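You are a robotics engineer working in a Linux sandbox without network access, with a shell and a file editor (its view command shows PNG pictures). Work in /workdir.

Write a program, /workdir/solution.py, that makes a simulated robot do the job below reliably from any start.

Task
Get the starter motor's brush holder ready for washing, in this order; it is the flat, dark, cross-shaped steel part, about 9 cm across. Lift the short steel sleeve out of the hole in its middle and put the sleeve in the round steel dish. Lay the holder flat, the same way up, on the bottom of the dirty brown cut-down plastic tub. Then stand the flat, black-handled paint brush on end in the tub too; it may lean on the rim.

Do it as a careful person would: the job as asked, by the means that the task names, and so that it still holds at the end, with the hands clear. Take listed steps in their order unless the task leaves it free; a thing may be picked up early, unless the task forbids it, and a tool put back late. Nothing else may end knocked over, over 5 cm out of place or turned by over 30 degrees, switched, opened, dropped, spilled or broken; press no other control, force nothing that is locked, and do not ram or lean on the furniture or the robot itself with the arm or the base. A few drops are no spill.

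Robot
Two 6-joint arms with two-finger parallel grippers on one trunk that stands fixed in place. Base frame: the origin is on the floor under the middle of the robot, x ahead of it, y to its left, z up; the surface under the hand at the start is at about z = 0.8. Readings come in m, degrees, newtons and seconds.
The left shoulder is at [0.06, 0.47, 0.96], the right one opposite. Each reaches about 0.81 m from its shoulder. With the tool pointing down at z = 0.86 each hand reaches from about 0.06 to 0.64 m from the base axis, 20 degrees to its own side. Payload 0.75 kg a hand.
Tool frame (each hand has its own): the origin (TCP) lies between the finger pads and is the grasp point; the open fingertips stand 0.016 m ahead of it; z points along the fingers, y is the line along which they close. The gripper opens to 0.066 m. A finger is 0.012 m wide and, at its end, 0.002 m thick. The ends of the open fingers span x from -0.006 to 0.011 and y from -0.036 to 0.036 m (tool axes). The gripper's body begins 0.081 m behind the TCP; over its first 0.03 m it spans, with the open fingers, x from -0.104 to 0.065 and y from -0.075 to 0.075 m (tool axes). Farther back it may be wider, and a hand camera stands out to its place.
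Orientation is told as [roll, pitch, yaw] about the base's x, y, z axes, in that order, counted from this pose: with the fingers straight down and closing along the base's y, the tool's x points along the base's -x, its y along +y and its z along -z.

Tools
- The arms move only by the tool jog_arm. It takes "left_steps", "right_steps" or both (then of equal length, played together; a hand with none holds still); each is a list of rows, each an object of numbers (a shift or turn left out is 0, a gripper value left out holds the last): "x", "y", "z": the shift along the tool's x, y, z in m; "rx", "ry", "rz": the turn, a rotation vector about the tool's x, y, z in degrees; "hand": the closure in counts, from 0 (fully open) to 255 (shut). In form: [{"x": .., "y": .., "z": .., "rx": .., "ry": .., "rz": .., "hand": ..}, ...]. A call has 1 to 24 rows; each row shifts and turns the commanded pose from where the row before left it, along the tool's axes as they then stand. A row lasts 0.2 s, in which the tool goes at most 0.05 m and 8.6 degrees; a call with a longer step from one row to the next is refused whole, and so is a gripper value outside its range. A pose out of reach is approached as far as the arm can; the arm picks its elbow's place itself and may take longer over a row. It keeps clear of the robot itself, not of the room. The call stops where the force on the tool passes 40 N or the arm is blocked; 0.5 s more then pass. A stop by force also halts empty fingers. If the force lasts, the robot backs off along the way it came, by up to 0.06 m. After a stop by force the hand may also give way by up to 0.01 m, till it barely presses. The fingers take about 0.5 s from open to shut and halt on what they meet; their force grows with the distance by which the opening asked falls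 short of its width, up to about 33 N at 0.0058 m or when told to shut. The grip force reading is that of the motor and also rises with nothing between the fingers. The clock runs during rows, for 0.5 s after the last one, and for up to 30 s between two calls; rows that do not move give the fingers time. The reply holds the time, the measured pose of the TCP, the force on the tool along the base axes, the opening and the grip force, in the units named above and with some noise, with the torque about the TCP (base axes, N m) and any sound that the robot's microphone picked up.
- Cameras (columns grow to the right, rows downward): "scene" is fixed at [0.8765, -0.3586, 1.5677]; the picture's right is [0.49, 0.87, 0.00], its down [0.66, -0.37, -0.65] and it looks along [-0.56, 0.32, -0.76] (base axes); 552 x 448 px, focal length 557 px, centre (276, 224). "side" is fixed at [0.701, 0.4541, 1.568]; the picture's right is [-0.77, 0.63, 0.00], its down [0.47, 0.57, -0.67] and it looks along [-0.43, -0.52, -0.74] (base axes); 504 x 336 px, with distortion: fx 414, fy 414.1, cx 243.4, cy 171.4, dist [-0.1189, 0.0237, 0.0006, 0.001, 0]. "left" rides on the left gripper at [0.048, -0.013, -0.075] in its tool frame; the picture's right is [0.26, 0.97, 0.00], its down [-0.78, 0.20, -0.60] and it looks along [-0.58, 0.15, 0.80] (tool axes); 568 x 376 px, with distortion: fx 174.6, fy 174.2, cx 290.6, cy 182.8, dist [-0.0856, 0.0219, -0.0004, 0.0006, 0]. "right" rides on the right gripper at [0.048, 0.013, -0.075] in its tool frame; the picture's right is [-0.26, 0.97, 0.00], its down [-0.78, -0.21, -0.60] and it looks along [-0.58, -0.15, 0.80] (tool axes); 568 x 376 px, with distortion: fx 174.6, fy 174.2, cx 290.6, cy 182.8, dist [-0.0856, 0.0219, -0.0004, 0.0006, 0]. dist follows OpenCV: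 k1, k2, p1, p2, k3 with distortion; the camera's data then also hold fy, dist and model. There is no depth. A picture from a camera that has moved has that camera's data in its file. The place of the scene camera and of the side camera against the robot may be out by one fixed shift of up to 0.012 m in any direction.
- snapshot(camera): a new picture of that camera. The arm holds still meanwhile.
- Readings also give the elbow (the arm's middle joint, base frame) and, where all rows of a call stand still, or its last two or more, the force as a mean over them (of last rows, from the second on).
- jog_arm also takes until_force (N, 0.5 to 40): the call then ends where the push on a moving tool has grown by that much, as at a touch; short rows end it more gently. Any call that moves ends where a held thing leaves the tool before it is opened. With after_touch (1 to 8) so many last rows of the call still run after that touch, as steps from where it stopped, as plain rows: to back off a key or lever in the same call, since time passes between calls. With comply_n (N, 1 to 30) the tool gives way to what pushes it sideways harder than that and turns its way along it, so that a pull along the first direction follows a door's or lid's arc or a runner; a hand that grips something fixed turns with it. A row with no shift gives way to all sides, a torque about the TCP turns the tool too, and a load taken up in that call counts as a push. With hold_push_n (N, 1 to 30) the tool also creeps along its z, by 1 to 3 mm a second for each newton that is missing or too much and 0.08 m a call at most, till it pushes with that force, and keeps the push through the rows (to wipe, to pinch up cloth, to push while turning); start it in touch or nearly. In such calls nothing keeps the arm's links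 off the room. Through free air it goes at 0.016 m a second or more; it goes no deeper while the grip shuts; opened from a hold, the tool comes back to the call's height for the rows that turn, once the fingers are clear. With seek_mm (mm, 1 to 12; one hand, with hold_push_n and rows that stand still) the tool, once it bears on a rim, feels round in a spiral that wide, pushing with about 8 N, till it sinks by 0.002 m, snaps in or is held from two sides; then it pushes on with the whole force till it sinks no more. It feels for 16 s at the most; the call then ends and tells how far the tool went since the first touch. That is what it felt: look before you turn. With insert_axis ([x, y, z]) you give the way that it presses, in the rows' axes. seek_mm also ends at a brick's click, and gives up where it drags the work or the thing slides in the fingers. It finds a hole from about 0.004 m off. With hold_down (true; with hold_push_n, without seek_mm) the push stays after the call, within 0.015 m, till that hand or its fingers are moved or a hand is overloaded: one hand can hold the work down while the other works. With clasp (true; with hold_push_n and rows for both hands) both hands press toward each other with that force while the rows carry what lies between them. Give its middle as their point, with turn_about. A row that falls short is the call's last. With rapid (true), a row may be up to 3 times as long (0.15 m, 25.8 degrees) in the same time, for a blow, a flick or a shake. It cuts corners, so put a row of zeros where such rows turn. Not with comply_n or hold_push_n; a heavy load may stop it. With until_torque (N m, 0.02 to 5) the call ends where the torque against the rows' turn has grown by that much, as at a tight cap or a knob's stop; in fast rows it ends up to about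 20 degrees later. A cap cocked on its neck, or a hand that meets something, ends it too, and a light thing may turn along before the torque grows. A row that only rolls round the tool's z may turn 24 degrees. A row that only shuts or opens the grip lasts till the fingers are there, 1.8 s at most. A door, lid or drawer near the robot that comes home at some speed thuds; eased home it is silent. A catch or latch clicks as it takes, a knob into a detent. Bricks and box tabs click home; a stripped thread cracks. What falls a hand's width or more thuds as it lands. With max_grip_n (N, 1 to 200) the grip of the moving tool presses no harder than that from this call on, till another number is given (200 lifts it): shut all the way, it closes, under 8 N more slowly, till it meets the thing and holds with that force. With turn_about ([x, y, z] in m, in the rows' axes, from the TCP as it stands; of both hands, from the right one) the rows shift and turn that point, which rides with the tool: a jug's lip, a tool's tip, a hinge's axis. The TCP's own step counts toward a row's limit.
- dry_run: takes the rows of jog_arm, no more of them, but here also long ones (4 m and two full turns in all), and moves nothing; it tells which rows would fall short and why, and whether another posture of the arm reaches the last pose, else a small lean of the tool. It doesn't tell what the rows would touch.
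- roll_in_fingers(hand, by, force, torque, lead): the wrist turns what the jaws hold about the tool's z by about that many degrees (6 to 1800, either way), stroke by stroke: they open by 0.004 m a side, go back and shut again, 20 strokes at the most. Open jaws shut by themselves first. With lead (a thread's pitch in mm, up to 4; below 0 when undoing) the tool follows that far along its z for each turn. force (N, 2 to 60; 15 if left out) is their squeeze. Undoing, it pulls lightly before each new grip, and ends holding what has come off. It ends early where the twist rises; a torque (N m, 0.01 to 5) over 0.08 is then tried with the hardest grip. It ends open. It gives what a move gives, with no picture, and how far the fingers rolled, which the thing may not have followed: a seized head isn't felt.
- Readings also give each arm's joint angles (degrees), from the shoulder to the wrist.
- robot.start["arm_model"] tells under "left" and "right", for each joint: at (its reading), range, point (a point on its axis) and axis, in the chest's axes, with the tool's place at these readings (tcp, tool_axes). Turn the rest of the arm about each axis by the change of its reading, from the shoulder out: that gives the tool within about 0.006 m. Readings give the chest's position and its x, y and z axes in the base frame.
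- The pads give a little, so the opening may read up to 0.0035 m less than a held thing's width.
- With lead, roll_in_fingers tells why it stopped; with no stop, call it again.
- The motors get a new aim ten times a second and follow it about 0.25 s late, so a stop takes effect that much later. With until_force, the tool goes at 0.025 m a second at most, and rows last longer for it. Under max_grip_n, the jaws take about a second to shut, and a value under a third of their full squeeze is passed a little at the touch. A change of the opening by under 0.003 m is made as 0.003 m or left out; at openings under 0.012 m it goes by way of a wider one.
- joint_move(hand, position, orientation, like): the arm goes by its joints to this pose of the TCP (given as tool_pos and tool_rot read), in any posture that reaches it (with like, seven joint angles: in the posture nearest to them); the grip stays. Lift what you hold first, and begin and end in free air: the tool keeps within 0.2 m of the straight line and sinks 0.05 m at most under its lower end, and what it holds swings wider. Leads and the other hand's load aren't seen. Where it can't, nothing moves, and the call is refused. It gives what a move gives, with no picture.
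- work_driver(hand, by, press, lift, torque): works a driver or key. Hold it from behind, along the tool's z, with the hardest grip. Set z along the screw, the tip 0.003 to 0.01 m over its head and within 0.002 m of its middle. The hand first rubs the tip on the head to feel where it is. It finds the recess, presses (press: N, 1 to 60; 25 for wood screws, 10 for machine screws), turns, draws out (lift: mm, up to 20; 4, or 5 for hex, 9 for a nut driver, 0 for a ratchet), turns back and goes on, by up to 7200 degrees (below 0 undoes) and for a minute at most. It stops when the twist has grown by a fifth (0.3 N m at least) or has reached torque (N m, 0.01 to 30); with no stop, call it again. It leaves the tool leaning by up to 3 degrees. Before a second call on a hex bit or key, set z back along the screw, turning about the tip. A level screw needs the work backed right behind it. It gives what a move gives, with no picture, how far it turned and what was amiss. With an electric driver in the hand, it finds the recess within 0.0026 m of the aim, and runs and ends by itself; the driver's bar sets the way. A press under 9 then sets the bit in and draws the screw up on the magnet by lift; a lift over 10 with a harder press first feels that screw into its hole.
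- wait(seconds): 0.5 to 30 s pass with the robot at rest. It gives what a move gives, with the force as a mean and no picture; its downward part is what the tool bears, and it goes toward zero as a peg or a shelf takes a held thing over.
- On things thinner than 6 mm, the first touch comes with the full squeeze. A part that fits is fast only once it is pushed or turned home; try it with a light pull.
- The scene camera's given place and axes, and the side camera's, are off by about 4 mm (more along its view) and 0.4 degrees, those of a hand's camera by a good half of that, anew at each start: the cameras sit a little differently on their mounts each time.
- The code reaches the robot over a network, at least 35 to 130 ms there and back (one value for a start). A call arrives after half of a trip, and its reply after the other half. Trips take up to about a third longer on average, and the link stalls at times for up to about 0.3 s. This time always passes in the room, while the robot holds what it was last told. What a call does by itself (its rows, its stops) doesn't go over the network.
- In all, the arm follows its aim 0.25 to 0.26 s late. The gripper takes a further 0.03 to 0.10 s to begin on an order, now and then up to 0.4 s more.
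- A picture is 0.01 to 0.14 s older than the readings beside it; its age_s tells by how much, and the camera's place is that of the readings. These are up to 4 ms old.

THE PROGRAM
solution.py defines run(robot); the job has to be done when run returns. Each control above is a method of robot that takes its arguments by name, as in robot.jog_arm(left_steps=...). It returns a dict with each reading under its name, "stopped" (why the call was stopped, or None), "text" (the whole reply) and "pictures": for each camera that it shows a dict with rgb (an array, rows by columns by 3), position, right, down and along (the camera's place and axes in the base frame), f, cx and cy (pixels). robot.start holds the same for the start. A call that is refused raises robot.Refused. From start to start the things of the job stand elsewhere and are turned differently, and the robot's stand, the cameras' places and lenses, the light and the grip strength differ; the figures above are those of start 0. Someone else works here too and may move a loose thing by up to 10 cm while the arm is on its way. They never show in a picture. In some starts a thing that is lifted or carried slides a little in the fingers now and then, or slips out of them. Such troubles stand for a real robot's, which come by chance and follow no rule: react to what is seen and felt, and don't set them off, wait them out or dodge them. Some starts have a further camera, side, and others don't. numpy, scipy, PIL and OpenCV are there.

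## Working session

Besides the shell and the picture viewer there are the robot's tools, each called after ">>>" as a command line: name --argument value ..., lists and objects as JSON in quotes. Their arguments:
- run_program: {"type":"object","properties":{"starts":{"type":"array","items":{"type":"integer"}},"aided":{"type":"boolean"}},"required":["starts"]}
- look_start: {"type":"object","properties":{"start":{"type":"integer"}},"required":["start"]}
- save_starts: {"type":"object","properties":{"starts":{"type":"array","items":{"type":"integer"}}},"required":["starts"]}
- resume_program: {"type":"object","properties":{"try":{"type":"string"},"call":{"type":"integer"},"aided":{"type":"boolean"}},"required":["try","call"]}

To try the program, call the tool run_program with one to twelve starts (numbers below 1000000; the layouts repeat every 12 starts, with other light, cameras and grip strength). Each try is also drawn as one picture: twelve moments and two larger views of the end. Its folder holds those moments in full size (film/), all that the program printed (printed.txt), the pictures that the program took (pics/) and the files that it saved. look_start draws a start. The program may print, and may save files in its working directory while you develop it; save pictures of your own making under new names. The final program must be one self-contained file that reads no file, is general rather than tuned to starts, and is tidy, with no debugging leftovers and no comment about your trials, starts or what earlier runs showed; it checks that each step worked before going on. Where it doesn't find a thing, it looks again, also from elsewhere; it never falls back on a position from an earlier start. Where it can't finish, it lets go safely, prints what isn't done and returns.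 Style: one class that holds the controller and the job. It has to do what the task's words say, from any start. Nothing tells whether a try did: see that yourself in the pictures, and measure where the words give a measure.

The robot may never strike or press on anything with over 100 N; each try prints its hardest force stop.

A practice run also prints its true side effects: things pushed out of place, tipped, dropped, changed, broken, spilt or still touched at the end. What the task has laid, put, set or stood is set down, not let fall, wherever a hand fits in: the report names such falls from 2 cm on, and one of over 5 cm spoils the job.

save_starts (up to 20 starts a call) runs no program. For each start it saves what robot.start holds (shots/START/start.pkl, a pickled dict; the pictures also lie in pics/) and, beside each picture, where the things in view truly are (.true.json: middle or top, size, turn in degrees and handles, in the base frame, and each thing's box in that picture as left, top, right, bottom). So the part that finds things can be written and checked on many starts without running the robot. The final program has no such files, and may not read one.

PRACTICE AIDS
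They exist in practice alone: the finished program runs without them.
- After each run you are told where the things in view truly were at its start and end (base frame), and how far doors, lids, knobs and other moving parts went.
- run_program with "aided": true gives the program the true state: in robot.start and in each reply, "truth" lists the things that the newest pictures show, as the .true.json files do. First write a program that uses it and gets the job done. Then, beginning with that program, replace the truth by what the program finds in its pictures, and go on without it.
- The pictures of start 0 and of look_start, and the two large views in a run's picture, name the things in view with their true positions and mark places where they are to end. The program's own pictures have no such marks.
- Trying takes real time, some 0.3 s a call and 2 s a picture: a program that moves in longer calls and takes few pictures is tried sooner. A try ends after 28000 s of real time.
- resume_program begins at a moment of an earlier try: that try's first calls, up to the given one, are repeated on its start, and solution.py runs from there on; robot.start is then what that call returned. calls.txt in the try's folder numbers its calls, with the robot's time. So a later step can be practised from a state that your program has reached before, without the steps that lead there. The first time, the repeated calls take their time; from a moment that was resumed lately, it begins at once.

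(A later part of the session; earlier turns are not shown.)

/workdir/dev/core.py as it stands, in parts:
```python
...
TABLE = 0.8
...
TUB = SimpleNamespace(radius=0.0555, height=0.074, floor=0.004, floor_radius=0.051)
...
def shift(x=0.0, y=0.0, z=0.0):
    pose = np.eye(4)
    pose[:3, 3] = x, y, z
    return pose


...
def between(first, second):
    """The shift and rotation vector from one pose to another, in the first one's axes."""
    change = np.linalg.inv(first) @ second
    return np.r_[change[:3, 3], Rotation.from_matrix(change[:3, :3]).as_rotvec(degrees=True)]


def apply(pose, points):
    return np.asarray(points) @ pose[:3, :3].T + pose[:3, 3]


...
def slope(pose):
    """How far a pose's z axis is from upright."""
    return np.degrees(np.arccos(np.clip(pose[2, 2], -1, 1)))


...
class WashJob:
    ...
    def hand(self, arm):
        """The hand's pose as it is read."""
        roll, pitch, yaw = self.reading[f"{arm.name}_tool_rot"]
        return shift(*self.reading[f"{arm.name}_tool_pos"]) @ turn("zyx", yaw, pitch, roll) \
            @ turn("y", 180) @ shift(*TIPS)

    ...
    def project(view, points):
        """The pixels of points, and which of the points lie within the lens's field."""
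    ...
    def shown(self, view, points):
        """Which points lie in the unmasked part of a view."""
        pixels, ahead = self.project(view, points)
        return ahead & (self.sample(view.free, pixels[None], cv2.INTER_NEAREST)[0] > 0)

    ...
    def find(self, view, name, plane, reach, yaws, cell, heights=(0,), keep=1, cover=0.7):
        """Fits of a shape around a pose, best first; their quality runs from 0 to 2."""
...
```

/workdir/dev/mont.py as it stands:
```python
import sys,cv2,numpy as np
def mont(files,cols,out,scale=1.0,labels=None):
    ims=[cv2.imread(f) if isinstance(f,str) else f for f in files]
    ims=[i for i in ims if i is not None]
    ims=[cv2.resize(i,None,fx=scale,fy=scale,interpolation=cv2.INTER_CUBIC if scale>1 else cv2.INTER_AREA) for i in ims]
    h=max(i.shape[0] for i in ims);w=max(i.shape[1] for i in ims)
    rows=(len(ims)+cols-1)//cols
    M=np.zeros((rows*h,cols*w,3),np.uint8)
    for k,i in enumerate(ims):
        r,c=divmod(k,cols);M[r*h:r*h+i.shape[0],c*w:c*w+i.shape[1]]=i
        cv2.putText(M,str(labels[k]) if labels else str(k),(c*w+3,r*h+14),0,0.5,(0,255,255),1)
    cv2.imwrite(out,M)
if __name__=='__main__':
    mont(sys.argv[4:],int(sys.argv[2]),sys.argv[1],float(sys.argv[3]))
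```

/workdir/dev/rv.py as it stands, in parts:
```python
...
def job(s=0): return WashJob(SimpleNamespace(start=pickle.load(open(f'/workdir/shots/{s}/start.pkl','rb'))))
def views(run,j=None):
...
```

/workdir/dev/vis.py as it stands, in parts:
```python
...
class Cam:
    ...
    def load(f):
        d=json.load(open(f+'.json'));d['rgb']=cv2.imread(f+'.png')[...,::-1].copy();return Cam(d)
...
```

```bash
cd /workdir && tail -75 runs/029_start131/log.txt | cut -c1-190; echo; grep -n -A40 "GRIP" runs/029_start130/log.txt | head -50 | cut -c1-190
```

```text
      find brush r0.03 1.60 [ 393.4 -172.4  796.3] yaw -57.0 slope 0.0 next [] 0.2s
 54 straight r t106 at [ 374. -139.  807.] err [ 2.2 -0.1  4.7] [0.4 0.5 0.6] q [ 61.  43.  80. -32.  78. -49.] F [2.9, 5.7, 10.8] w 0.0394 
 56 grip 0.000 r t110 at [ 374. -139.  807.] err [-0.2  0.3  0.1] [ 0.1  0.1 -0. ] q [ 61.  43.  80. -32.  78. -49.] F [-0.4, -1.7, 0.0] w 0.0133 
         TRUE brush [0.384, -0.167, 0.83] yaw -55.0 tilt 1 z [0.822, 0.838]
 57 straight r t112 at [ 370. -138.  831.] err [-1.2  0.8 -1.1] [ 0.1 -0.1  0. ] q [ 61.  40.  79. -31.  81. -51.] F [0.1, 0.2, -9.1] w 0.0133 
         TRUE brush [0.384, -0.167, 0.845] yaw -55.0 tilt 1 z [0.837, 0.853]
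 58 straight r t113 at [ 370. -138.  846.] err [-0.  -0.1 -0.9] [-0.1  0.1 -0. ] q [ 61.  38.  79. -31.  82. -52.] F [1.0, 0.8, -10.0] w 0.0133 
         TRUE brush [0.482, -0.076, 0.998] yaw -170.0 tilt 70 z [0.904, 1.093]
 59 swing    r t118 at [ 500.  -72. 1030.] err [-1.7 -0.2 -4. ] [0.  0.7 0.1] q [ 50.  27.  63. -27.  62.  48.] F [1.2, 3.1, -7.8] w 0.0133 
 60 look right
      find tub r0.03 1.81 [559.   12.1 802.9] yaw -0.3 slope 2.4 next [] 0.1s
   NOTE foot r 133.8 z 91.0 az -135 lean -18.2 | centre err [ 3.5  4.4 -9.5] lean err 1.8
         TRUE brush [0.54, 0.014, 1.007] yaw -166.0 tilt 83 z [0.909, 1.106]
 61 straight r t121 at [ 550.   18. 1042.] err [ 0.5 -0.2 -2.1] [-3.1 -3.4  0. ] q [ 54.  49.  28. -36.  64.  47.] F [-15.0, -24.2, -7.7] w 0.0133 
         TRUE brush [0.54, 0.012, 0.94] yaw -158.0 tilt 80 z [0.841, 1.039]
 62 straight r t124 at [552.  17. 975.] err [0.4 0.2 0.8] [ 0.  -0.1  0. ] q [ 54.  52.  33. -38.  62.  52.] F [-1.6, -3.6, 1.9] w 0.0133 
 63 look right
      find tub r0.03 1.67 [555.8  22.2 801.5] yaw -0.3 slope 3.5 next [1.2] 0.1s
   NOTE foot r 20.6 z 32.9 az -144 lean -9.9 | centre err [ 9.2  2.9 -6.2] lean err 0.1
         TRUE holder [0.542, 0.003, 0.81] yaw -129.0 tilt 0 z [0.804, 0.817]
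         TRUE brush [0.504, 0.009, 0.925] yaw -167.0 tilt 84 z [0.826, 1.024]
         TRUE tub [0.537, 0.014, 0.837] yaw -92.0 tilt 0 z [0.8, 0.874]
 64 straight r t128 at [514.  13. 961.] err [ 0.4 -0.2 -4.5] [ 0.3  0.2 -0.4] q [ 58.  41.  60. -50.  51.  71.] F [15.5, 24.1, -2.0] w 0.0133 
   NOTE foot r 46.5 z 19.6 az -168 lean -5.2 | centre err [-3.8 -2.2 -3.4] lean err 0.8
         TRUE brush [0.504, 0.01, 0.902] yaw -173.0 tilt 84 z [0.804, 1.001]
 65 straight r t131 at [514.  14. 938.] err [-2.2 -0.3  2.1] [-0.1  0.   0. ] q [ 58.  42.  62. -53.  48.  76.] F [-0.5, -1.5, 4.3] w 0.0133 
   NOTE foot r 47.4 z -2.7 az -170 lean -5.0 | centre err [-5.2 -2.6 -2.6] lean err 1.0
 66 straight r t132 at [515.  14. 938.] err [-1.   0.4  7.1] [-0.1 -0.3  0.3] q [ 58.  42.  62. -53.  48.  76.] F [-11.8, -16.5, 3.0] w 0.0133 
   NOTE foot r 45.4 z -2.9 az -172 lean -4.7 | centre err [-3.9 -1.7 -2.7] lean err 1.3
         TRUE brush [0.504, 0.009, 0.902] yaw -168.0 tilt 83 z [0.804, 1.001]
         TRUE tub [0.535, 0.014, 0.837] yaw -91.0 tilt 0 z [0.8, 0.874]
 67 straight r t134 at [514.  14. 938.] err [-1.7  0.1 -5.1] [ 0.1  0.  -0. ] q [ 58.  42.  62. -53.  48.  76.] F [0.8, 0.5, -8.5] w 0.0133 
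   NOTE foot r 47.1 z -2.8 az -170 lean -5.0 | centre err [-7.  -1.4 -2.7] lean err 2.0
         TRUE holder [0.548, 0.007, 0.81] yaw -140.0 tilt 0 z [0.804, 0.817]
         TRUE brush [0.526, 0.016, 0.909] yaw -171.0 tilt 84 z [0.811, 1.008]
         TRUE tub [0.537, 0.014, 0.837] yaw -92.0 tilt 0 z [0.8, 0.874]
 68 straight r t137 at [536.  20. 945.] err [-4.3  1.5  1.2] [-0.4  0.  -0. ] q [ 56.  46.  54. -49.  49.  69.] F [-15.7, -21.2, -0.7] w 0.0133 
   NOTE foot r 24.2 z 2.6 az -176 lean -5.0 | centre err [-4.6 -2.4 -4.3] lean err 1.0
         TRUE brush [0.528, 0.017, 0.909] yaw -174.0 tilt 84 z [0.811, 1.008]
 69 straight r t138 at [537.  21. 945.] err [-3.   2.5  7.2] [-0.7 -0.6  0.4] q [ 56.  46.  54. -50.  48.  70.] F [-10.7, -13.3, 3.6] w 0.0133 
   NOTE foot r 21.3 z 2.4 az 177 lean -4.4 | centre err [-4.7 -1.9 -4.4] lean err 1.6
         TRUE holder [0.549, 0.005, 0.81] yaw -138.0 tilt 0 z [0.804, 0.817]
         TRUE brush [0.501, 0.008, 0.904] yaw 12.0 tilt 99 z [0.805, 1.002]
         TRUE tub [0.539, 0.012, 0.837] yaw -91.0 tilt 0 z [0.8, 0.874]
 70 straight r t142 at [500.  14. 943.] err [-2.8  2.6  5.2] [-0.6 -0.2  0.7] q [ 62.  40.  76. -86.  47. 108.] F [8.1, 13.6, -2.4] w 0.013 
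   NOTE foot r 22.3 z 4.6 az 176 lean 11.2 | centre err [-2.9  0.6  1.2] lean err 2.2
 71 look right
      find tub r0.03 1.53 [596.8   4.7 783.8] yaw -0.3 slope 7.6 next [1.44, 1.4] 0.1s
         TRUE brush [0.507, 0.011, 0.904] yaw 11.0 tilt 95 z [0.806, 1.003]
 72 straight r t144 at [509.  16. 943.] err [-2.9  2.9  3.5] [-0.7 -0.5  0.2] q [ 60.  41.  72. -78.  45.  99.] F [-10.0, -16.2, 2.7] w 0.013 
   NOTE foot r 62.1 z 27.7 az 164 lean 3.7 | centre err [-32.7  11.7  25.9] lean err -1.3
 73 look right
      find tub r0.03 1.73 [594.2   3.3 781.4] yaw -0.3 slope 8.5 next [1.33, 1.23] 0.1s
         TRUE brush [0.513, 0.011, 0.905] yaw 31.0 tilt 91 z [0.806, 1.004]
 74 straight r t146 at [518.  16. 943.] err [-3.6  0.7  1.7] [-0.4 -0.1  0.3] q [ 59.  42.  67. -68.  45.  90.] F [-11.7, -16.2, 1.6] w 0.013 
   NOTE foot r 60.3 z 28.8 az 164 lean -1.7 | centre err [-28.2  13.1  26.1] lean err -2.7
 75 look right
      find tub r0.03 1.68 [594.3   2.  777.7] yaw -0.3 slope 9.7 next [1.35, 1.33] 0.1s
         TRUE brush [0.515, 0.012, 0.905] yaw 69.0 tilt 90 z [0.806, 1.003]
 76 straight r t148 at [520.  17. 942.] err [-3.   1.5  1.1] [-0.6 -0.1  0. ] q [ 58.  42.  66. -66.  45.  87.] F [-9.7, -14.3, 1.2] w 0.013 
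   NOTE foot r 59.3 z 32.6 az 161 lean -4.1 | centre err [-24.7  17.3  29.8] lean err -4.1
 77 look right
      find tub r0.03 1.81 [591.9   1.4 777.5] yaw -0.3 slope 9.7 next [1.45, 1.35] 0.1s
         TRUE brush [0.515, 0.012, 0.905] yaw 24.0 tilt 90 z [0.806, 1.003]
         TRUE brush [0.489, 0.013, 0.901] yaw -3.0 tilt 106 z [0.804, 0.998]
 79 grip 0.040 r t151 at [520.  17. 942.] err [-0.7  0.1 -0.5] [-0.3 -0.1 -0.1] q [ 58.  42.  66. -66.  45.  87.] F [7.2, 9.3, -1.5] w 0.04 
 80 straight r t154 at [467.   7. 969.] err [-1.6  0.3 -2.4] [-0.3  0.  -0.1] q [ 63.  33.  77. -68.  48.  92.] F [10.8, 19.1, -3.7] w 0.04 
 81 straight r t156 at [392.  -8. 979.] err [-0.2 -0.1  0.3] [-0.2 -0.1 -0. ] q [ 72.  25.  90. -74.  55. 104.] F [5.7, 14.7, -3.4] w 0.04 
 82 look right
      find tub r0.03 1.24 [545.1  22.1 811.8] yaw -0.2 slope 3.4 next [1.06, 1.05] 0.1s
      find tub r0.14 1.06 [553.2  24.4 809.3] yaw -0.2 slope 4.2 next [1.04, 0.72] 0.0s
   STANDING lean 18.6 q 1.49 centre [-46.2   1.  100.6]
   PLACED brush True
 83 swing    r t164 at [ 279. -402. 1028.] err [-0.9 -1.5 -2.4] [-0.6 -0.4  0.2] q [ 17. -24. 117.   1.  87.   2.] F [11.3, 5.8, 3.1] w 0.04 
 84 look scene

179:   GRIP ok seen 40/142 true 45/142 L10 f22 z0 t0
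180-         TRUE holder [0.519, -0.094, 0.812] yaw -77.0 tilt 1 z [0.804, 0.819]
181-         TRUE brush [0.482, -0.138, 0.902] yaw 77.0 tilt 104 z [0.805, 0.999]
182-         TRUE tub [0.51, -0.107, 0.838] yaw 4.0 tilt 1 z [0.799, 0.877]
183- 90 straight r t184 at [ 500. -162.  955.] err [0.  0.2 3.4] [ 0.3 -0.7 -0.1] q [  17.   22.  111.  104.   53. -127.] F [4.2, 2.7, 6.2] w 0.0132 
184-   NOTE foot r 19.9 z 3.8 az 175 lean 16.1 | centre err [-0.   6.5  0.4] lean err 2.1
185- 91 look right
186-      find tub r0.03 1.84 [ 524.7 -115.6  817.7] yaw -0.8 slope 5.4 next [1.47, 1.37] 0.1s
187:   GRIP ok seen 44/140 true 50/141 L13 f20 z1 t1
188-         TRUE brush [0.48, -0.14, 0.902] yaw 77.0 tilt 106 z [0.805, 0.998]
189- 92 straight r t186 at [ 499. -166.  954.] err [0.4 0.6 4.3] [ 0.2 -0.5 -0.2] q [  16.   22.  112.  106.   55. -129.] F [2.8, 1.4, 7.5] w 0.0132 
190-   NOTE foot r 19.1 z 3.4 az 176 lean 16.9 | centre err [ 4.2  6.3 -0.5] lean err 0.9
191- 93 look right
192-      find tub r0.03 1.80 [ 525.1 -116.   818.7] yaw -0.9 slope 5.7 next [1.18, 0.94] 0.1s
193:   GRIP ok seen 45/140 true 54/140 L15 f19 z1 t1
194-         TRUE holder [0.516, -0.091, 0.814] yaw -76.0 tilt 3 z [0.805, 0.822]
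195-         TRUE brush [0.479, -0.141, 0.901] yaw 77.0 tilt 108 z [0.805, 0.997]
196-         TRUE tub [0.508, -0.105, 0.839] yaw 6.0 tilt 3 z [0.798, 0.881]
197- 94 straight r t188 at [ 498. -169.  954.] err [0.2 0.2 4.8] [ 0.2 -1.  -0.2] q [  16.   23.  113.  108.   57. -132.] F [3.6, 1.3, 7.1] w 0.0132 
198-   NOTE foot r 19.3 z 3.7 az 173 lean 17.9 | centre err [3.7 8.3 0.3] lean err -0.1
199- 95 look right
200-      find tub r0.03 1.79 [ 525.  -115.7  819.5] yaw -1.0 slope 6.0 next [1.59, 1.27] 0.1s
201:   GRIP ok seen 47/139 true 58/139 L17 f18 z1 t3
202-         TRUE holder [0.512, -0.089, 0.81] yaw -76.0 tilt 0 z [0.804, 0.817]
203-         TRUE brush [0.481, -0.141, 0.901] yaw 76.0 tilt 107 z [0.805, 0.997]
204-         TRUE tub [0.505, -0.102, 0.837] yaw 7.0 tilt 0 z [0.8, 0.874]
205-         TRUE brush [0.483, -0.149, 0.898] yaw 82.0 tilt 110 z [0.802, 0.995]
206- 97 grip 0.040 r t191 at [ 499. -168.  955.] err [1.4 0.4 1.6] [ 0.4 -0.6 -0.1] q [  16.   23.  113.  109.   57. -132.] F [3.6, 0.1, -1.0] w 0.0402 
207- 98 straight r t194 at [ 479. -223.  968.] err [-0.1  0.2  0.6] [ 0.3 -1.   0.6] q [   8.   17.  120.  104.   63. -132.] F [14.3, 4.1, -7.4] w 0.0402 
208- 99 straight r t196 at [ 467. -263.  993.] err [ 0.  -1.3  0.3] [ 0.4 -0.5  0. ] q [   4.    7.  116.   79.   59. -110.] F [-0.1, 1.9, -9.9] w 0.0402 
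209-100 look right
210-      find tub r0.03 1.41 [ 524.  -106.4  830.3] yaw -0.8 slope 5.9 next [0.93, 0.6] 0.1s
211-   STANDING lean 18.6 q 1.45 centre [-23.4 -41.   99.7]
212-   PLACED brush True
213-101 swing    r t203 at [ 280. -401. 1031.] err [ 0.5 -0.6  0.5] [-0.2 -1.1  0.4] q [ 17. -24. 117.   0.  87.   3.] F [9.4, 0.5, 1.3] w 0.0402 
214-102 look scene
```

```bash
cd /workdir && sed -n 140,180p runs/029_start130/log.txt | cut -c1-190; ls runs/029_start131/pics | tail -8; cat dev/t_top.py | head -30
```

```text
         TRUE brush [0.391, -0.288, 0.834] yaw 8.0 tilt 2 z [0.826, 0.841]
 75 straight r t151 at [ 350. -312.  828.] err [ 0.4  0.8 -0.9] [ 0.1  0.2 -0.7] q [ 44.   2. 146. -78.  24. -65.] F [-0.9, -0.5, -9.1] w 0.0132 
         TRUE brush [0.393, -0.289, 0.852] yaw 8.0 tilt 3 z [0.843, 0.861]
 76 straight r t152 at [ 351. -312.  845.] err [ 1.2 -0.1 -1.6] [-0.3  0.1 -0.5] q [ 44.  -2. 145. -69.  26. -76.] F [1.2, -1.7, -10.4] w 0.0132 
         TRUE brush [0.571, -0.227, 0.965] yaw -106.0 tilt 75 z [0.868, 1.062]
 78 swing    r t159 at [ 579. -220. 1017.] err [ 0.3 -2.1 -1.7] [ 0.2  0.1 -0.5] q [ 13.  28.  67.  41.  67. -65.] F [-22.8, -3.0, -6.3] w 0.0132 
 79 look right
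      find tub r0.03 1.45 [518.  -88.9 830. ] yaw -0.6 slope 7.3 next [0.84, 0.79] 0.2s
   NOTE foot r 151.6 z 66.8 az -74 lean -16.6 | centre err [-3.7  1.9  0.2] lean err -1.6
         TRUE brush [0.523, -0.121, 1.014] yaw -106.0 tilt 84 z [0.915, 1.113]
 80 straight r t162 at [ 530. -122. 1067.] err [ 0.5 -2.9 -2.2] [-0.4  0.3 -0.1] q [ 24.  21.  72.  46.  57. -59.] F [17.3, 6.1, 0.9] w 0.0132 
         TRUE brush [0.518, -0.109, 0.947] yaw -96.0 tilt 85 z [0.848, 1.046]
 81 straight r t165 at [ 527. -110.  999.] err [ 0.8  0.3 -0.5] [ 0.1  0.4 -0.7] q [ 25.  23.  82.  52.  48. -69.] F [4.2, 0.5, 5.9] w 0.0132 
 82 look right
      find tub r0.03 1.56 [511.1 -96.9 815.1] yaw -0.6 slope 7.2 next [1.18, 1.01] 0.1s
   NOTE foot r 12.4 z 43.8 az -90 lean -8.0 | centre err [ 3.3  4.  -1.7] lean err -3.0
         TRUE holder [0.521, -0.104, 0.81] yaw -69.0 tilt 0 z [0.804, 0.817]
         TRUE brush [0.497, -0.141, 0.923] yaw -104.0 tilt 88 z [0.824, 1.022]
         TRUE tub [0.514, -0.11, 0.837] yaw 1.0 tilt 0 z [0.8, 0.874]
 83 straight r t170 at [ 509. -147.  976.] err [ 0.4 -0.7 -1.2] [ 0.  -0.3 -0.4] q [ 21.  19.  95.  64.  46. -85.] F [17.9, 7.9, -3.0] w 0.0132 
   NOTE foot r 45.9 z 22.8 az -108 lean -4.7 | centre err [ 5.  -4.9  2. ] lean err -2.7
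         TRUE brush [0.496, -0.136, 0.902] yaw -93.0 tilt 88 z [0.803, 1.001]
 84 straight r t172 at [ 508. -142.  955.] err [0.7 0.8 6.5] [ 0.8 -1.1 -0.5] q [ 22.  21.  98.  69.  43. -91.] F [0.4, 0.3, 8.9] w 0.0132 
   NOTE foot r 41.2 z 1.3 az -107 lean -3.9 | centre err [ 7.  -6.7  1.5] lean err -1.9
         TRUE brush [0.495, -0.137, 0.909] yaw -112.0 tilt 87 z [0.81, 1.008]
 85 straight r t174 at [ 508. -142.  962.] err [-0.2  1.4  2.2] [-0.1 -0.9  0.3] q [ 22.  20.  96.  67.  44. -88.] F [-1.5, 0.9, -10.4] w 0.0132 
   NOTE foot r 41.5 z 8.5 az -112 lean -4.1 | centre err [ 6.2 -4.8  1.7] lean err -1.1
         TRUE holder [0.522, -0.098, 0.81] yaw -80.0 tilt 0 z [0.804, 0.817]
         TRUE brush [0.506, -0.114, 0.912] yaw -107.0 tilt 87 z [0.813, 1.011]
 86 straight r t177 at [ 518. -120.  965.] err [1.3 0.3 3.8] [ 0.3 -1.   0.3] q [ 24.  23.  92.  65.  43. -84.] F [-16.2, -9.4, -0.3] w 0.0132 
   NOTE foot r 16.5 z 9.2 az -109 lean -4.0 | centre err [ 5.2 -5.2 -0.6] lean err -1.0
         TRUE brush [0.505, -0.113, 0.911] yaw -100.0 tilt 86 z [0.812, 1.01]
 87 straight r t179 at [ 518. -118.  963.] err [1.1 1.4 8.2] [ 0.4 -1.5 -0.3] q [ 24.  23.  92.  67.  42. -86.] F [0.1, -0.5, 9.3] w 0.0132 
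   NOTE foot r 14.0 z 7.4 az -107 lean -3.5 | centre err [ 6.3 -4.4 -1.3] lean err 0.5
         TRUE brush [0.485, -0.135, 0.903] yaw 76.0 tilt 101 z [0.804, 1.001]
 88 straight r t182 at [ 502. -155.  956.] err [-0.6  0.2  2.1] [ 0.1 -0.4 -0.4] q [  18.   21.  108.   98.   50. -121.] F [4.2, 1.7, 6.6] w 0.0132 
   NOTE foot r 18.9 z 5.8 az -110 lean 11.4 | centre err [ 15.3 -10.7   3.3] lean err 0.4
 89 look right
      find tub r0.03 1.85 [ 524.8 -115.8  816. ] yaw -0.7 slope 5.7 next [1.13, 1.08] 0.1s
   GRIP ok seen 40/142 true 45/142 L10 f22 z0 t0
         TRUE holder [0.519, -0.094, 0.812] yaw -77.0 tilt 1 z [0.804, 0.819]
095_right.json
095_right.png
097_right.json
097_right.png
103_right.json
103_right.png
106_scene.json
106_scene.png
import sys,pickle,numpy as np
sys.path.insert(0,'/workdir/dev');import core as C
from types import SimpleNamespace as N
st=pickle.load(open('/workdir/shots/101/start.pkl','rb'))
J=C.WashJob(N(start=st))
step=C.Step("brush","tub",J.brush_grasps,J.brush_ways,None,None,None,None)
for tub,dish,az in (((.5,-.08),(.352,.123),-100),((.55,-.03),(.42,.18),-110),((.55,.02),(.383,.245),-160),((.5,-.03),(.34,.155),-105),((.584,-.056),(.525,.21),-170),((.518,-.106),(.448,.187),-110),((.5,-.08),(.332,.104),170)):
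    J.places={'tub':C.shift(*tub,.8),'dish':C.shift(*dish,.8)};J.inside={'holder':C.turn('z',az)@C.shift(-.012,0,.004)@C.turn('z',45)}
    P=J.prospects(step);o=[]
    for a,h,lean in ((az,.0128,50),(az,0,53),(az+180,.0128,50),(az+180,0,53),(az+90,0,53),(az-90,0,53)):
        out=C.RIM_LIMIT-.0065-(.07-h)*np.tan(np.radians(lean))
        c,arm,side,g=J.best_grasp(J.places['tub']@C.turn('z',a)@C.standing(out,h,lean,180),P);o.append(f"{c:.1f}{arm.name[0]}{g.tilt}f{int(g.roll>0)}")
    print(tub,az,o)
```

```bash
cd /workdir && cat dev/rv.py | head -40; ls runs/029_start131/pics | tr '\n' ' '
```

```text
"""load the views of a run"""
import sys,pickle,glob,json;sys.path.insert(0,'/workdir/dev')
from core import *
from mont import mont
np.set_printoptions(precision=1,suppress=True,linewidth=200)
def job(s=0): return WashJob(SimpleNamespace(start=pickle.load(open(f'/workdir/shots/{s}/start.pkl','rb'))))
def views(run,j=None):
    j=j or job();V=pickle.load(open(f'/workdir/runs/{run}/views.pkl','rb'))
    F=[f for f in sorted(glob.glob(f'/workdir/runs/{run}/pics/*.png')) if not f.split('/')[-1].startswith('000')]
    out=[]
    for d,f in zip(V,F):
        assert f.endswith(d['camera']+'.png'),(f,d['camera'])
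        v=SimpleNamespace(**d);v.file=f;v.bgr=cv2.imread(f);rgb=v.bgr[...,::-1].astype(np.float32);v.image=np.sqrt(rgb+4)
        v.free=np.ones(rgb.shape[:2],np.uint8)
        if v.hand is not None:
            for s in (-1, 1):
                corners = j.finger_corners(v.width, s)
                for near, far in zip(corners, corners[1:]):
                    points = np.linspace(near, far, 6).reshape(-1, 3)
                    pixels, ahead = j.project(v, apply(v.hand, points))
                    if ahead.sum() > 2: cv2.fillConvexPoly(v.free, cv2.convexHull(pixels[ahead].round().astype(np.int32)), 0)
            v.free[-len(rgb) // 4:] = 0
        v.free[[0, -1]] = v.free[:, [0, -1]] = 0
        v.free = cv2.erode(v.free, np.ones((5, 5), np.uint8));out.append(v)
        if v.load and v.hand is not None and v.camera==v.load[1]: j.hide(v,apply(v.hand@v.load[2],OUTLINES[v.load[0]]))
    return out
def draw(j,v,items,zoom=3,pad=30,gamma=.7):
    """items: (pose, edges)"""
    im=(255*(v.bgr/255.)**gamma).astype(np.uint8);im=cv2.resize(im,None,fx=zoom,fy=zoom,interpolation=cv2.INTER_CUBIC);U=[]
    for k,(p,e) in enumerate(items):
        u,a=j.project(v,apply(p,e[:,:3]));u=u[a];U.append(u)
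        for x in u: cv2.circle(im,tuple(np.round(x*zoom+(zoom-1)/2).astype(int)),1,[(0,255,0),(0,0,255),(255,255,0)][k%3],-1)
    U=np.vstack(U);lo=np.maximum(U.min(0)-pad,0).astype(int)*zoom;hi=(U.max(0)+pad).astype(int)*zoom
    return im[lo[1]:hi[1],lo[0]:hi[0]]
if __name__=='__main__':
    ims=[];L=[]
    for a in sys.argv[3:]:
        run,calls=a.split(':')
        V=views(run)
        for c in calls.split(','):
000_left.json 000_left.png 000_right.json 000_right.png 000_scene.json 000_scene.png 000_side.json 000_side.png 004_left.json 004_left.png 007_left.json 007_left.png 009_left.json 009_left.png 018_left.json 018_left.png 021_left.json 021_left.png 027_left.json 027_left.png 030_left.json 030_left.png 032_left.json 032_left.png 034_left.json 034_left.png 043_left.json 043_left.png 046_left.json 046_left.png 057_left.json 057_left.png 063_right.json 063_right.png 065_right.json 065_right.png 068_right.json 068_right.png 077_right.json 077_right.png 080_right.json 080_right.png 090_right.json 090_right.png 093_right.json 093_right.png 095_right.json 095_right.png 097_right.json 097_right.png 103_right.json 103_right.png 106_scene.json 106_scene.png 
```

```bash
cd /workdir && cat > dev/t_lean.py <<'E'
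import sys;sys.path.insert(0,'/workdir/dev')
from rv import *
j=job();V=views('029_start131',j);ims=[]
for v in V:
    if v.call in (63,71):
        nxt=V[V.index(v)+1] if False else [w for w in V if w.call>v.call][0]
        im=(255*(v.bgr/255.)**.7).astype(np.uint8);im[v.free==0]//=2;im=cv2.resize(im,None,fx=2,fy=2,interpolation=cv2.INTER_CUBIC)
        for p,c in ((v.places['tub'],(0,255,0)),(nxt.places['tub'],(0,0,255))):
            u,a=j.project(v,apply(p,j.shapes['tub'][:,:3]))
            for x in u[a]: cv2.circle(im,tuple(np.round(x*2+.5).astype(int)),1,c,-1)
        ims.append(im)
cv2.imwrite('/tmp/lean131.png',np.vstack(ims))
E
python dev/t_lean.py
```

```text
(no output)
```

View /tmp/lean131.png

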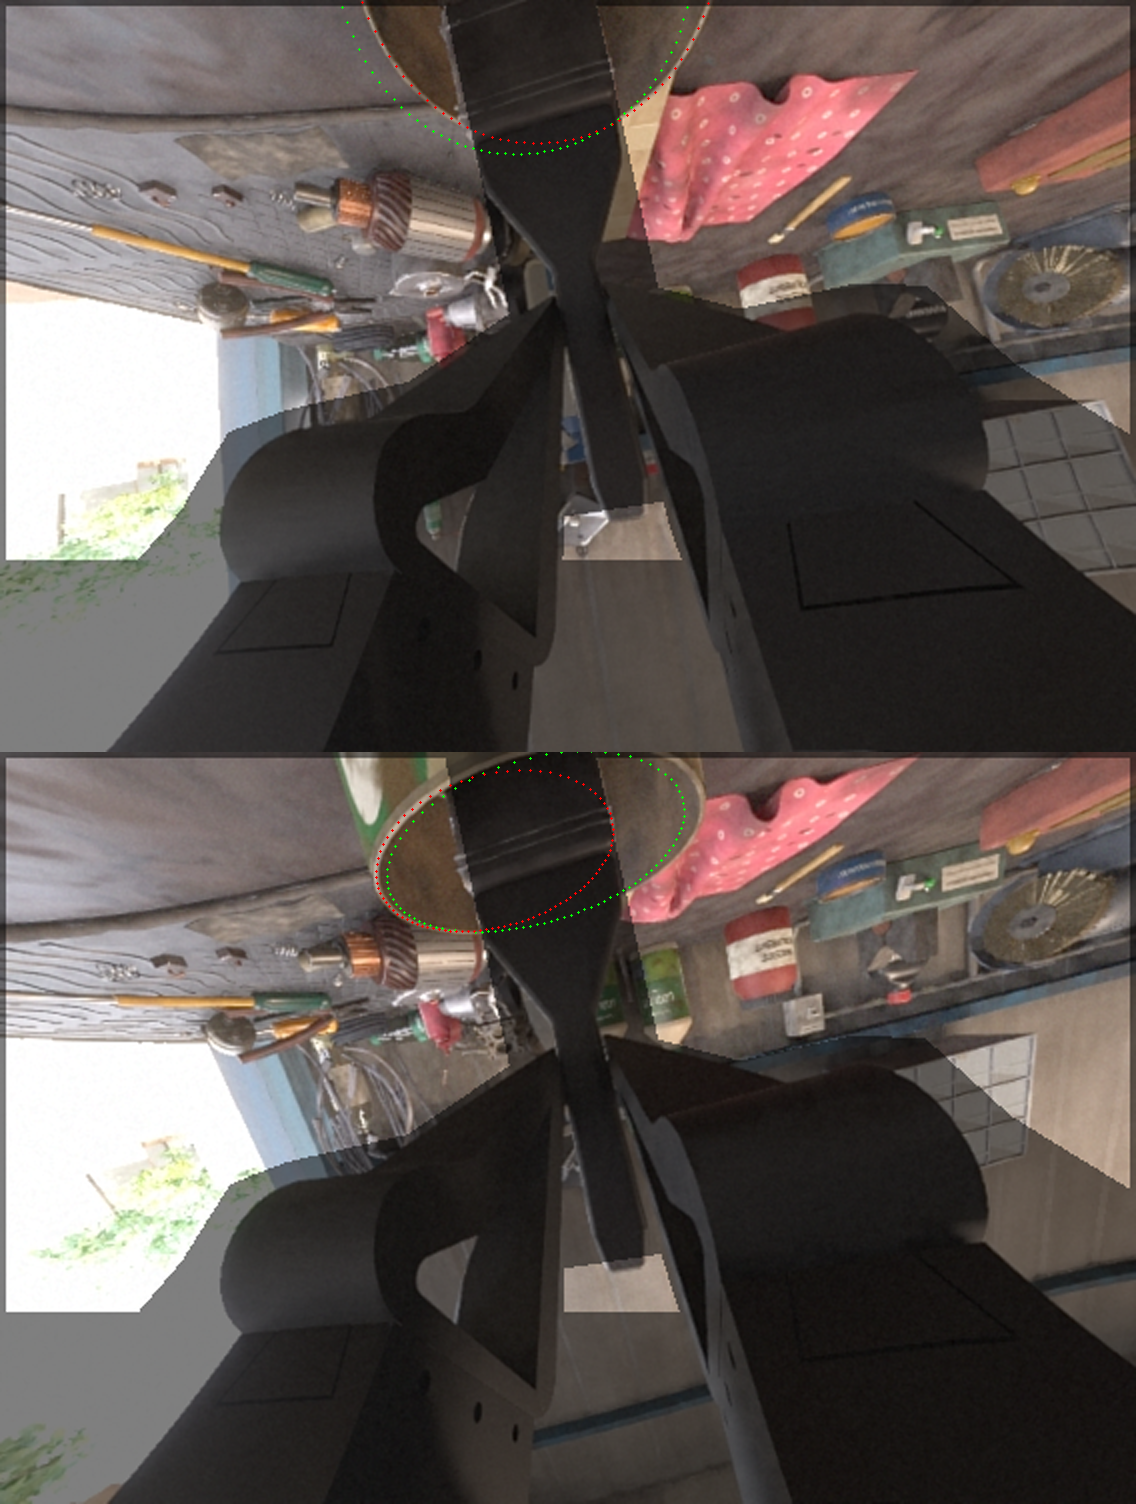

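```bash
cd /workdir && cat > dev/t_lean2.py <<'E'
import sys;sys.path.insert(0,'/workdir/dev')
from rv import *
import os
j=job()
for d in sorted(glob.glob('/workdir/runs/02[89]_*')):
    run=os.path.basename(d);V=views(run,j)
    for k,v in enumerate(V):
        if not(v.load and v.load[0]=='brush' and v.hand is not None): continue
        B=v.hand@v.load[2]
        if slope(B)<87 or (np.linalg.inv(v.places['tub'])@B)[2,3]>.125: continue
        T=v.truth;b=T['brush'];y=np.radians(b['yaw']);h=abs(np.cos(np.radians(b['tilt'])))
        top=np.array([-np.cos(y)*h,-np.sin(y)*h,np.sqrt(1-h*h)]);c=np.array(b['centre'])-[*T['tub']['centre'][:2],TABLE];tg=c+.04*top
        guess=v.places['tub'];foot=apply(B,(.0985,0,.0065))
        cover=np.clip(0.9*j.shown(v,apply(guess,j.shapes['tub'][:,:3])).mean(),.3,.7)
        F=j.find(v,'tub',guess,.03,[0],.0012,(-.016,-.008,0,.008,.016),cover=cover)
        g=np.linalg.inv(guess)@shift(*foot);felt=guess@shift(z=g[2,3]-TUB.floor)
        G=j.find(v,'tub',felt,.03,[0],.0012,(-.003,.003),cover=cover)
        f=lambda F:' '.join(f"{x.quality:.2f}{(between(x.pose,v.hand)[:3]*1e3).round().astype(int)}" for x in F)
        print(run[-3:],v.call,f'cov {cover:.2f} true',(tg*1e3).round().astype(int),'|',f(F[:1]),'| felt %.0f'%(1e3*(g[2,3]-TUB.floor)),f(G))
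E
python dev/t_lean2.py
```

```text
116 72 cov 0.33 true [-25 -41 142] | 1.64[-24 -37 142] | felt 3 1.59[-24 -37 142] 1.20[ 27 -10 130]
116 74 cov 0.38 true [-30 -46 141] | 1.50[-27 -41 141] | felt 3 1.49[-27 -41 141] 1.03[ -2 -26 135]
116 76 cov 0.36 true [-28 -47 141] | 1.52[-24 -41 140] | felt 4 1.50[-24 -41 140] 1.07[-14 -35 137]
116 78 cov 0.32 true [-31 -52 140] | 1.50[-30 -46 141] | felt 4 1.47[-29 -46 141] 0.74[-35 -33 136]
117 71 cov 0.55 true [-19 -51 141] | 1.63[-20 -44 137] | felt 1 1.78[-20 -44 137] 1.40[-32 -56 149]
117 73 cov 0.59 true [-21 -51 141] | 1.75[-21 -45 137] | felt -3 1.75[-21 -45 137] 1.57[-21 -45 137]
117 75 cov 0.59 true [-21 -51 141] | 1.68[-21 -46 136] | felt -3 1.70[-21 -46 136] 1.31[-32 -59 147]
119 70 cov 0.58 true [-48 -20 142] | 1.56[-45 -18 143] | felt 6 1.68[-45 -18 143] 1.42[-45 -18 143]
119 72 cov 0.59 true [-51 -20 141] | 1.65[-47 -18 142] | felt 3 1.65[-47 -18 142] 1.40[-47 -18 142]
121 73 cov 0.60 true [-49   7 143] | 1.40[-43   8 140] | felt -3 1.43[-43   8 140] 1.41[-43   8 140]
121 75 cov 0.58 true [-55   6 141] | 1.58[-47   7 140] | felt 1 1.39[-47   7 140] 1.08[-38  -1 135]
121 77 cov 0.59 true [-57   6 141] | 1.34[-50   7 139] | felt 1 1.46[-50   7 139] 0.99[-40  -1 135]
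121 79 cov 0.58 true [-57   6 141] | 1.37[-51   8 139] | felt 1 1.52[-51   8 139] 0.99[-33  -6 132]
124 70 cov 0.54 true [-48 -18 141] | 1.62[-45 -18 147] | felt 7 1.42[-44 -18 147] 1.04[-24 -21 133]
125 72 cov 0.60 true [-45   8 146] | 1.57[-42   6 143] | felt -3 1.50[-42   6 143] 1.13[-38   5 140]
125 74 cov 0.61 true [-51   9 145] | 1.45[-48   7 143] | felt 3 1.34[-45   3 140] 1.03[-44   5 140]
126 112 cov 0.50 true [-10 -53 142] | 1.81[ -6 -48 142] | felt 9 1.74[ -6 -48 142] 1.69[ -6 -48 142]
127 68 cov 0.54 true [-22 -38 142] | 1.77[-22 -33 145] | felt 3 1.79[-22 -34 145] 1.21[-11 -25 134]
127 70 cov 0.56 true [-25 -46 141] | 1.76[-25 -41 144] | felt 4 1.49[-25 -38 143] 1.16[-11 -30 133]
128 71 cov 0.53 true [-28 -44 142] | 1.68[-27 -41 141] | felt 2 1.59[-27 -41 141] 1.53[-27 -41 141]
129 70 cov 0.60 true [-18 -53 141] | 1.51[-20 -46 139] | felt 2 1.67[-20 -46 139] 1.39[-20 -47 139]
130 89 cov 0.61 true [-31 -32 142] | 1.85[-31 -27 143] | felt 7 1.76[-31 -27 143] 1.02[-13 -12 135]
130 91 cov 0.59 true [-30 -40 141] | 1.84[-30 -35 142] | felt 5 1.84[-30 -35 142] 1.06[-20 -27 135]
130 93 cov 0.60 true [-32 -44 140] | 1.80[-29 -37 141] | felt 5 1.76[-29 -37 141] 0.92[ -6 -18 134]
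130 95 cov 0.59 true [-32 -48 139] | 1.79[-28 -39 141] | felt 5 1.69[-28 -39 141] 1.09[ -4 -20 128]
131 71 cov 0.55 true [-44  -5 144] | 1.53[-76   6 172] | felt 6 1.63[-39  -4 139] 1.37[-39  -4 139]
```

```bash
cd /workdir && cat dev/t_foot.py; python dev/t_foot.py 029; python dev/t_foot.py 028
```

```text
import sys,glob,re,ast,numpy as np
# per try: true foot height (mm) / estimated foot height rel. to first touch-down / true foot radius, after each slow carry
for d in sorted(sum([glob.glob(f'/workdir/runs/{r}_*') for r in sys.argv[1:]],[])):
    FL=True;T={};out=[];z0=None
    try: L=open(d+'/log.txt').read().splitlines()
    except FileNotFoundError: continue
    for l in L:
        m=re.search(r'TRUE (\w+) (\[.*?\]) yaw (\S+) tilt (\S+) z (\[.*\])',l)
        if m and m[1]=='brush' and ast.literal_eval(m[5])[1]<.83: FL=float(m[4])<90
        if m: T[m[1]]=(np.array(ast.literal_eval(m[2])),float(m[3]),float(m[4]),ast.literal_eval(m[5]))
        if 'ATTEMPT brush' in l: out.append('//')
        f=re.search(r' F (\[.*?\])',l)
        if f: F=ast.literal_eval(f[1])
        m=re.search(r'NOTE foot r (\S+) z (\S+) az (\S+) lean (\S+)',l)
        if m and float(m[2])<18 and 'brush' in T:
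            az=np.radians(float(m[3]));u=np.array([np.cos(az),np.sin(az)]);y=np.radians(T['brush'][1]);lean=(T['brush'][2]-90)*-np.sign(u@[np.cos(y),np.sin(y)]);lean*=1 if FL else -1
            r=(T['brush'][0]-T['tub'][0])[:2]@u-.0985*np.sin(np.radians(lean))
            out.append(f"{1e3*(T['brush'][3][0]-.804):.0f}/{float(m[2]):.0f}/r{1e3*r:.0f}"+(f"L{lean:.0f}" if float(m[4])>10 else ''))
        if 'grip 0.040' in l and out and 'brush' in T: out.append(f"=> z{1e3*(T['brush'][3][0]-.804):.0f} L{abs(T['brush'][2]-90):.0f}")
    print(d[-11:],' '.join(out).replace('// //','//'))
29_start124 // 0/4/r32 6/11/r31 6/10/r12 2/6/r11 0/6/r24L11 => z0 L17
29_start125 // 1/-5/r29 1/-7/r29 6/0/r27 6/1/r2 -1/-6/r-1 2/-5/r26L8 3/2/r24L11 => z-1 L19
29_start126 // => z-4 L90 // -1/0/r20 6/7/r21 7/7/r7 -1/-0/r8 0/8/r34L8 => z0 L10
29_start127 // 0/1/r26 3/4/r24 2/4/r3 2/3/r3 1/4/r19L10 1/5/r19L13 => z-1 L18
29_start128 // -1/-1/r19 1/1/r17 2/2/r5 0/-0/r6 0/2/r30L9 => z0 L9
29_start129 // 17/15/r3 -1/-1/r29 3/2/r26 8/6/r18 -1/-3/r18 0/2/r28L12 => z0 L14
29_start130 // => z-4 L90 // -1/1/r27 6/8/r27 9/9/r1 8/7/r-1 0/6/r15L11 1/4/r1L14 1/3/r0L16 1/4/r-6L18 => z-2 L20
29_start131 // 0/-3/r23 0/-3/r23 0/-3/r19 7/3/r1 7/2/r-1 1/5/r22L9 => z0 L16
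28_start116 // 0/1/r21 0/1/r18 0/1/r6 0/1/r4 0/4/r25L9 -1/4/r25L12 -1/4/r24L12 0/5/r25L15 0/4/r23L15 => z-1 L13
28_start117 // 17/14/r4 0/-2/r29 -1/-3/r27 5/2/r25 1/-2/r11 3/-0/r11 0/2/r27L11 0/-2/r26L12 0/-2/r26L12 => z0 L13
28_start119 // 0/2/r34 0/1/r35 5/6/r11 3/4/r9 0/6/r31L8 0/2/r33L8 => z-1 L10
28_start121 // 1/-5/r15 -1/-7/r15 -1/-7/r15 4/-3/r14 2/-3/r-1 0/-5/r1 -1/-4/r35L6 -1/0/r29L10 -1/1/r27L12 -1/0/r26L12 => z-1 L12
```

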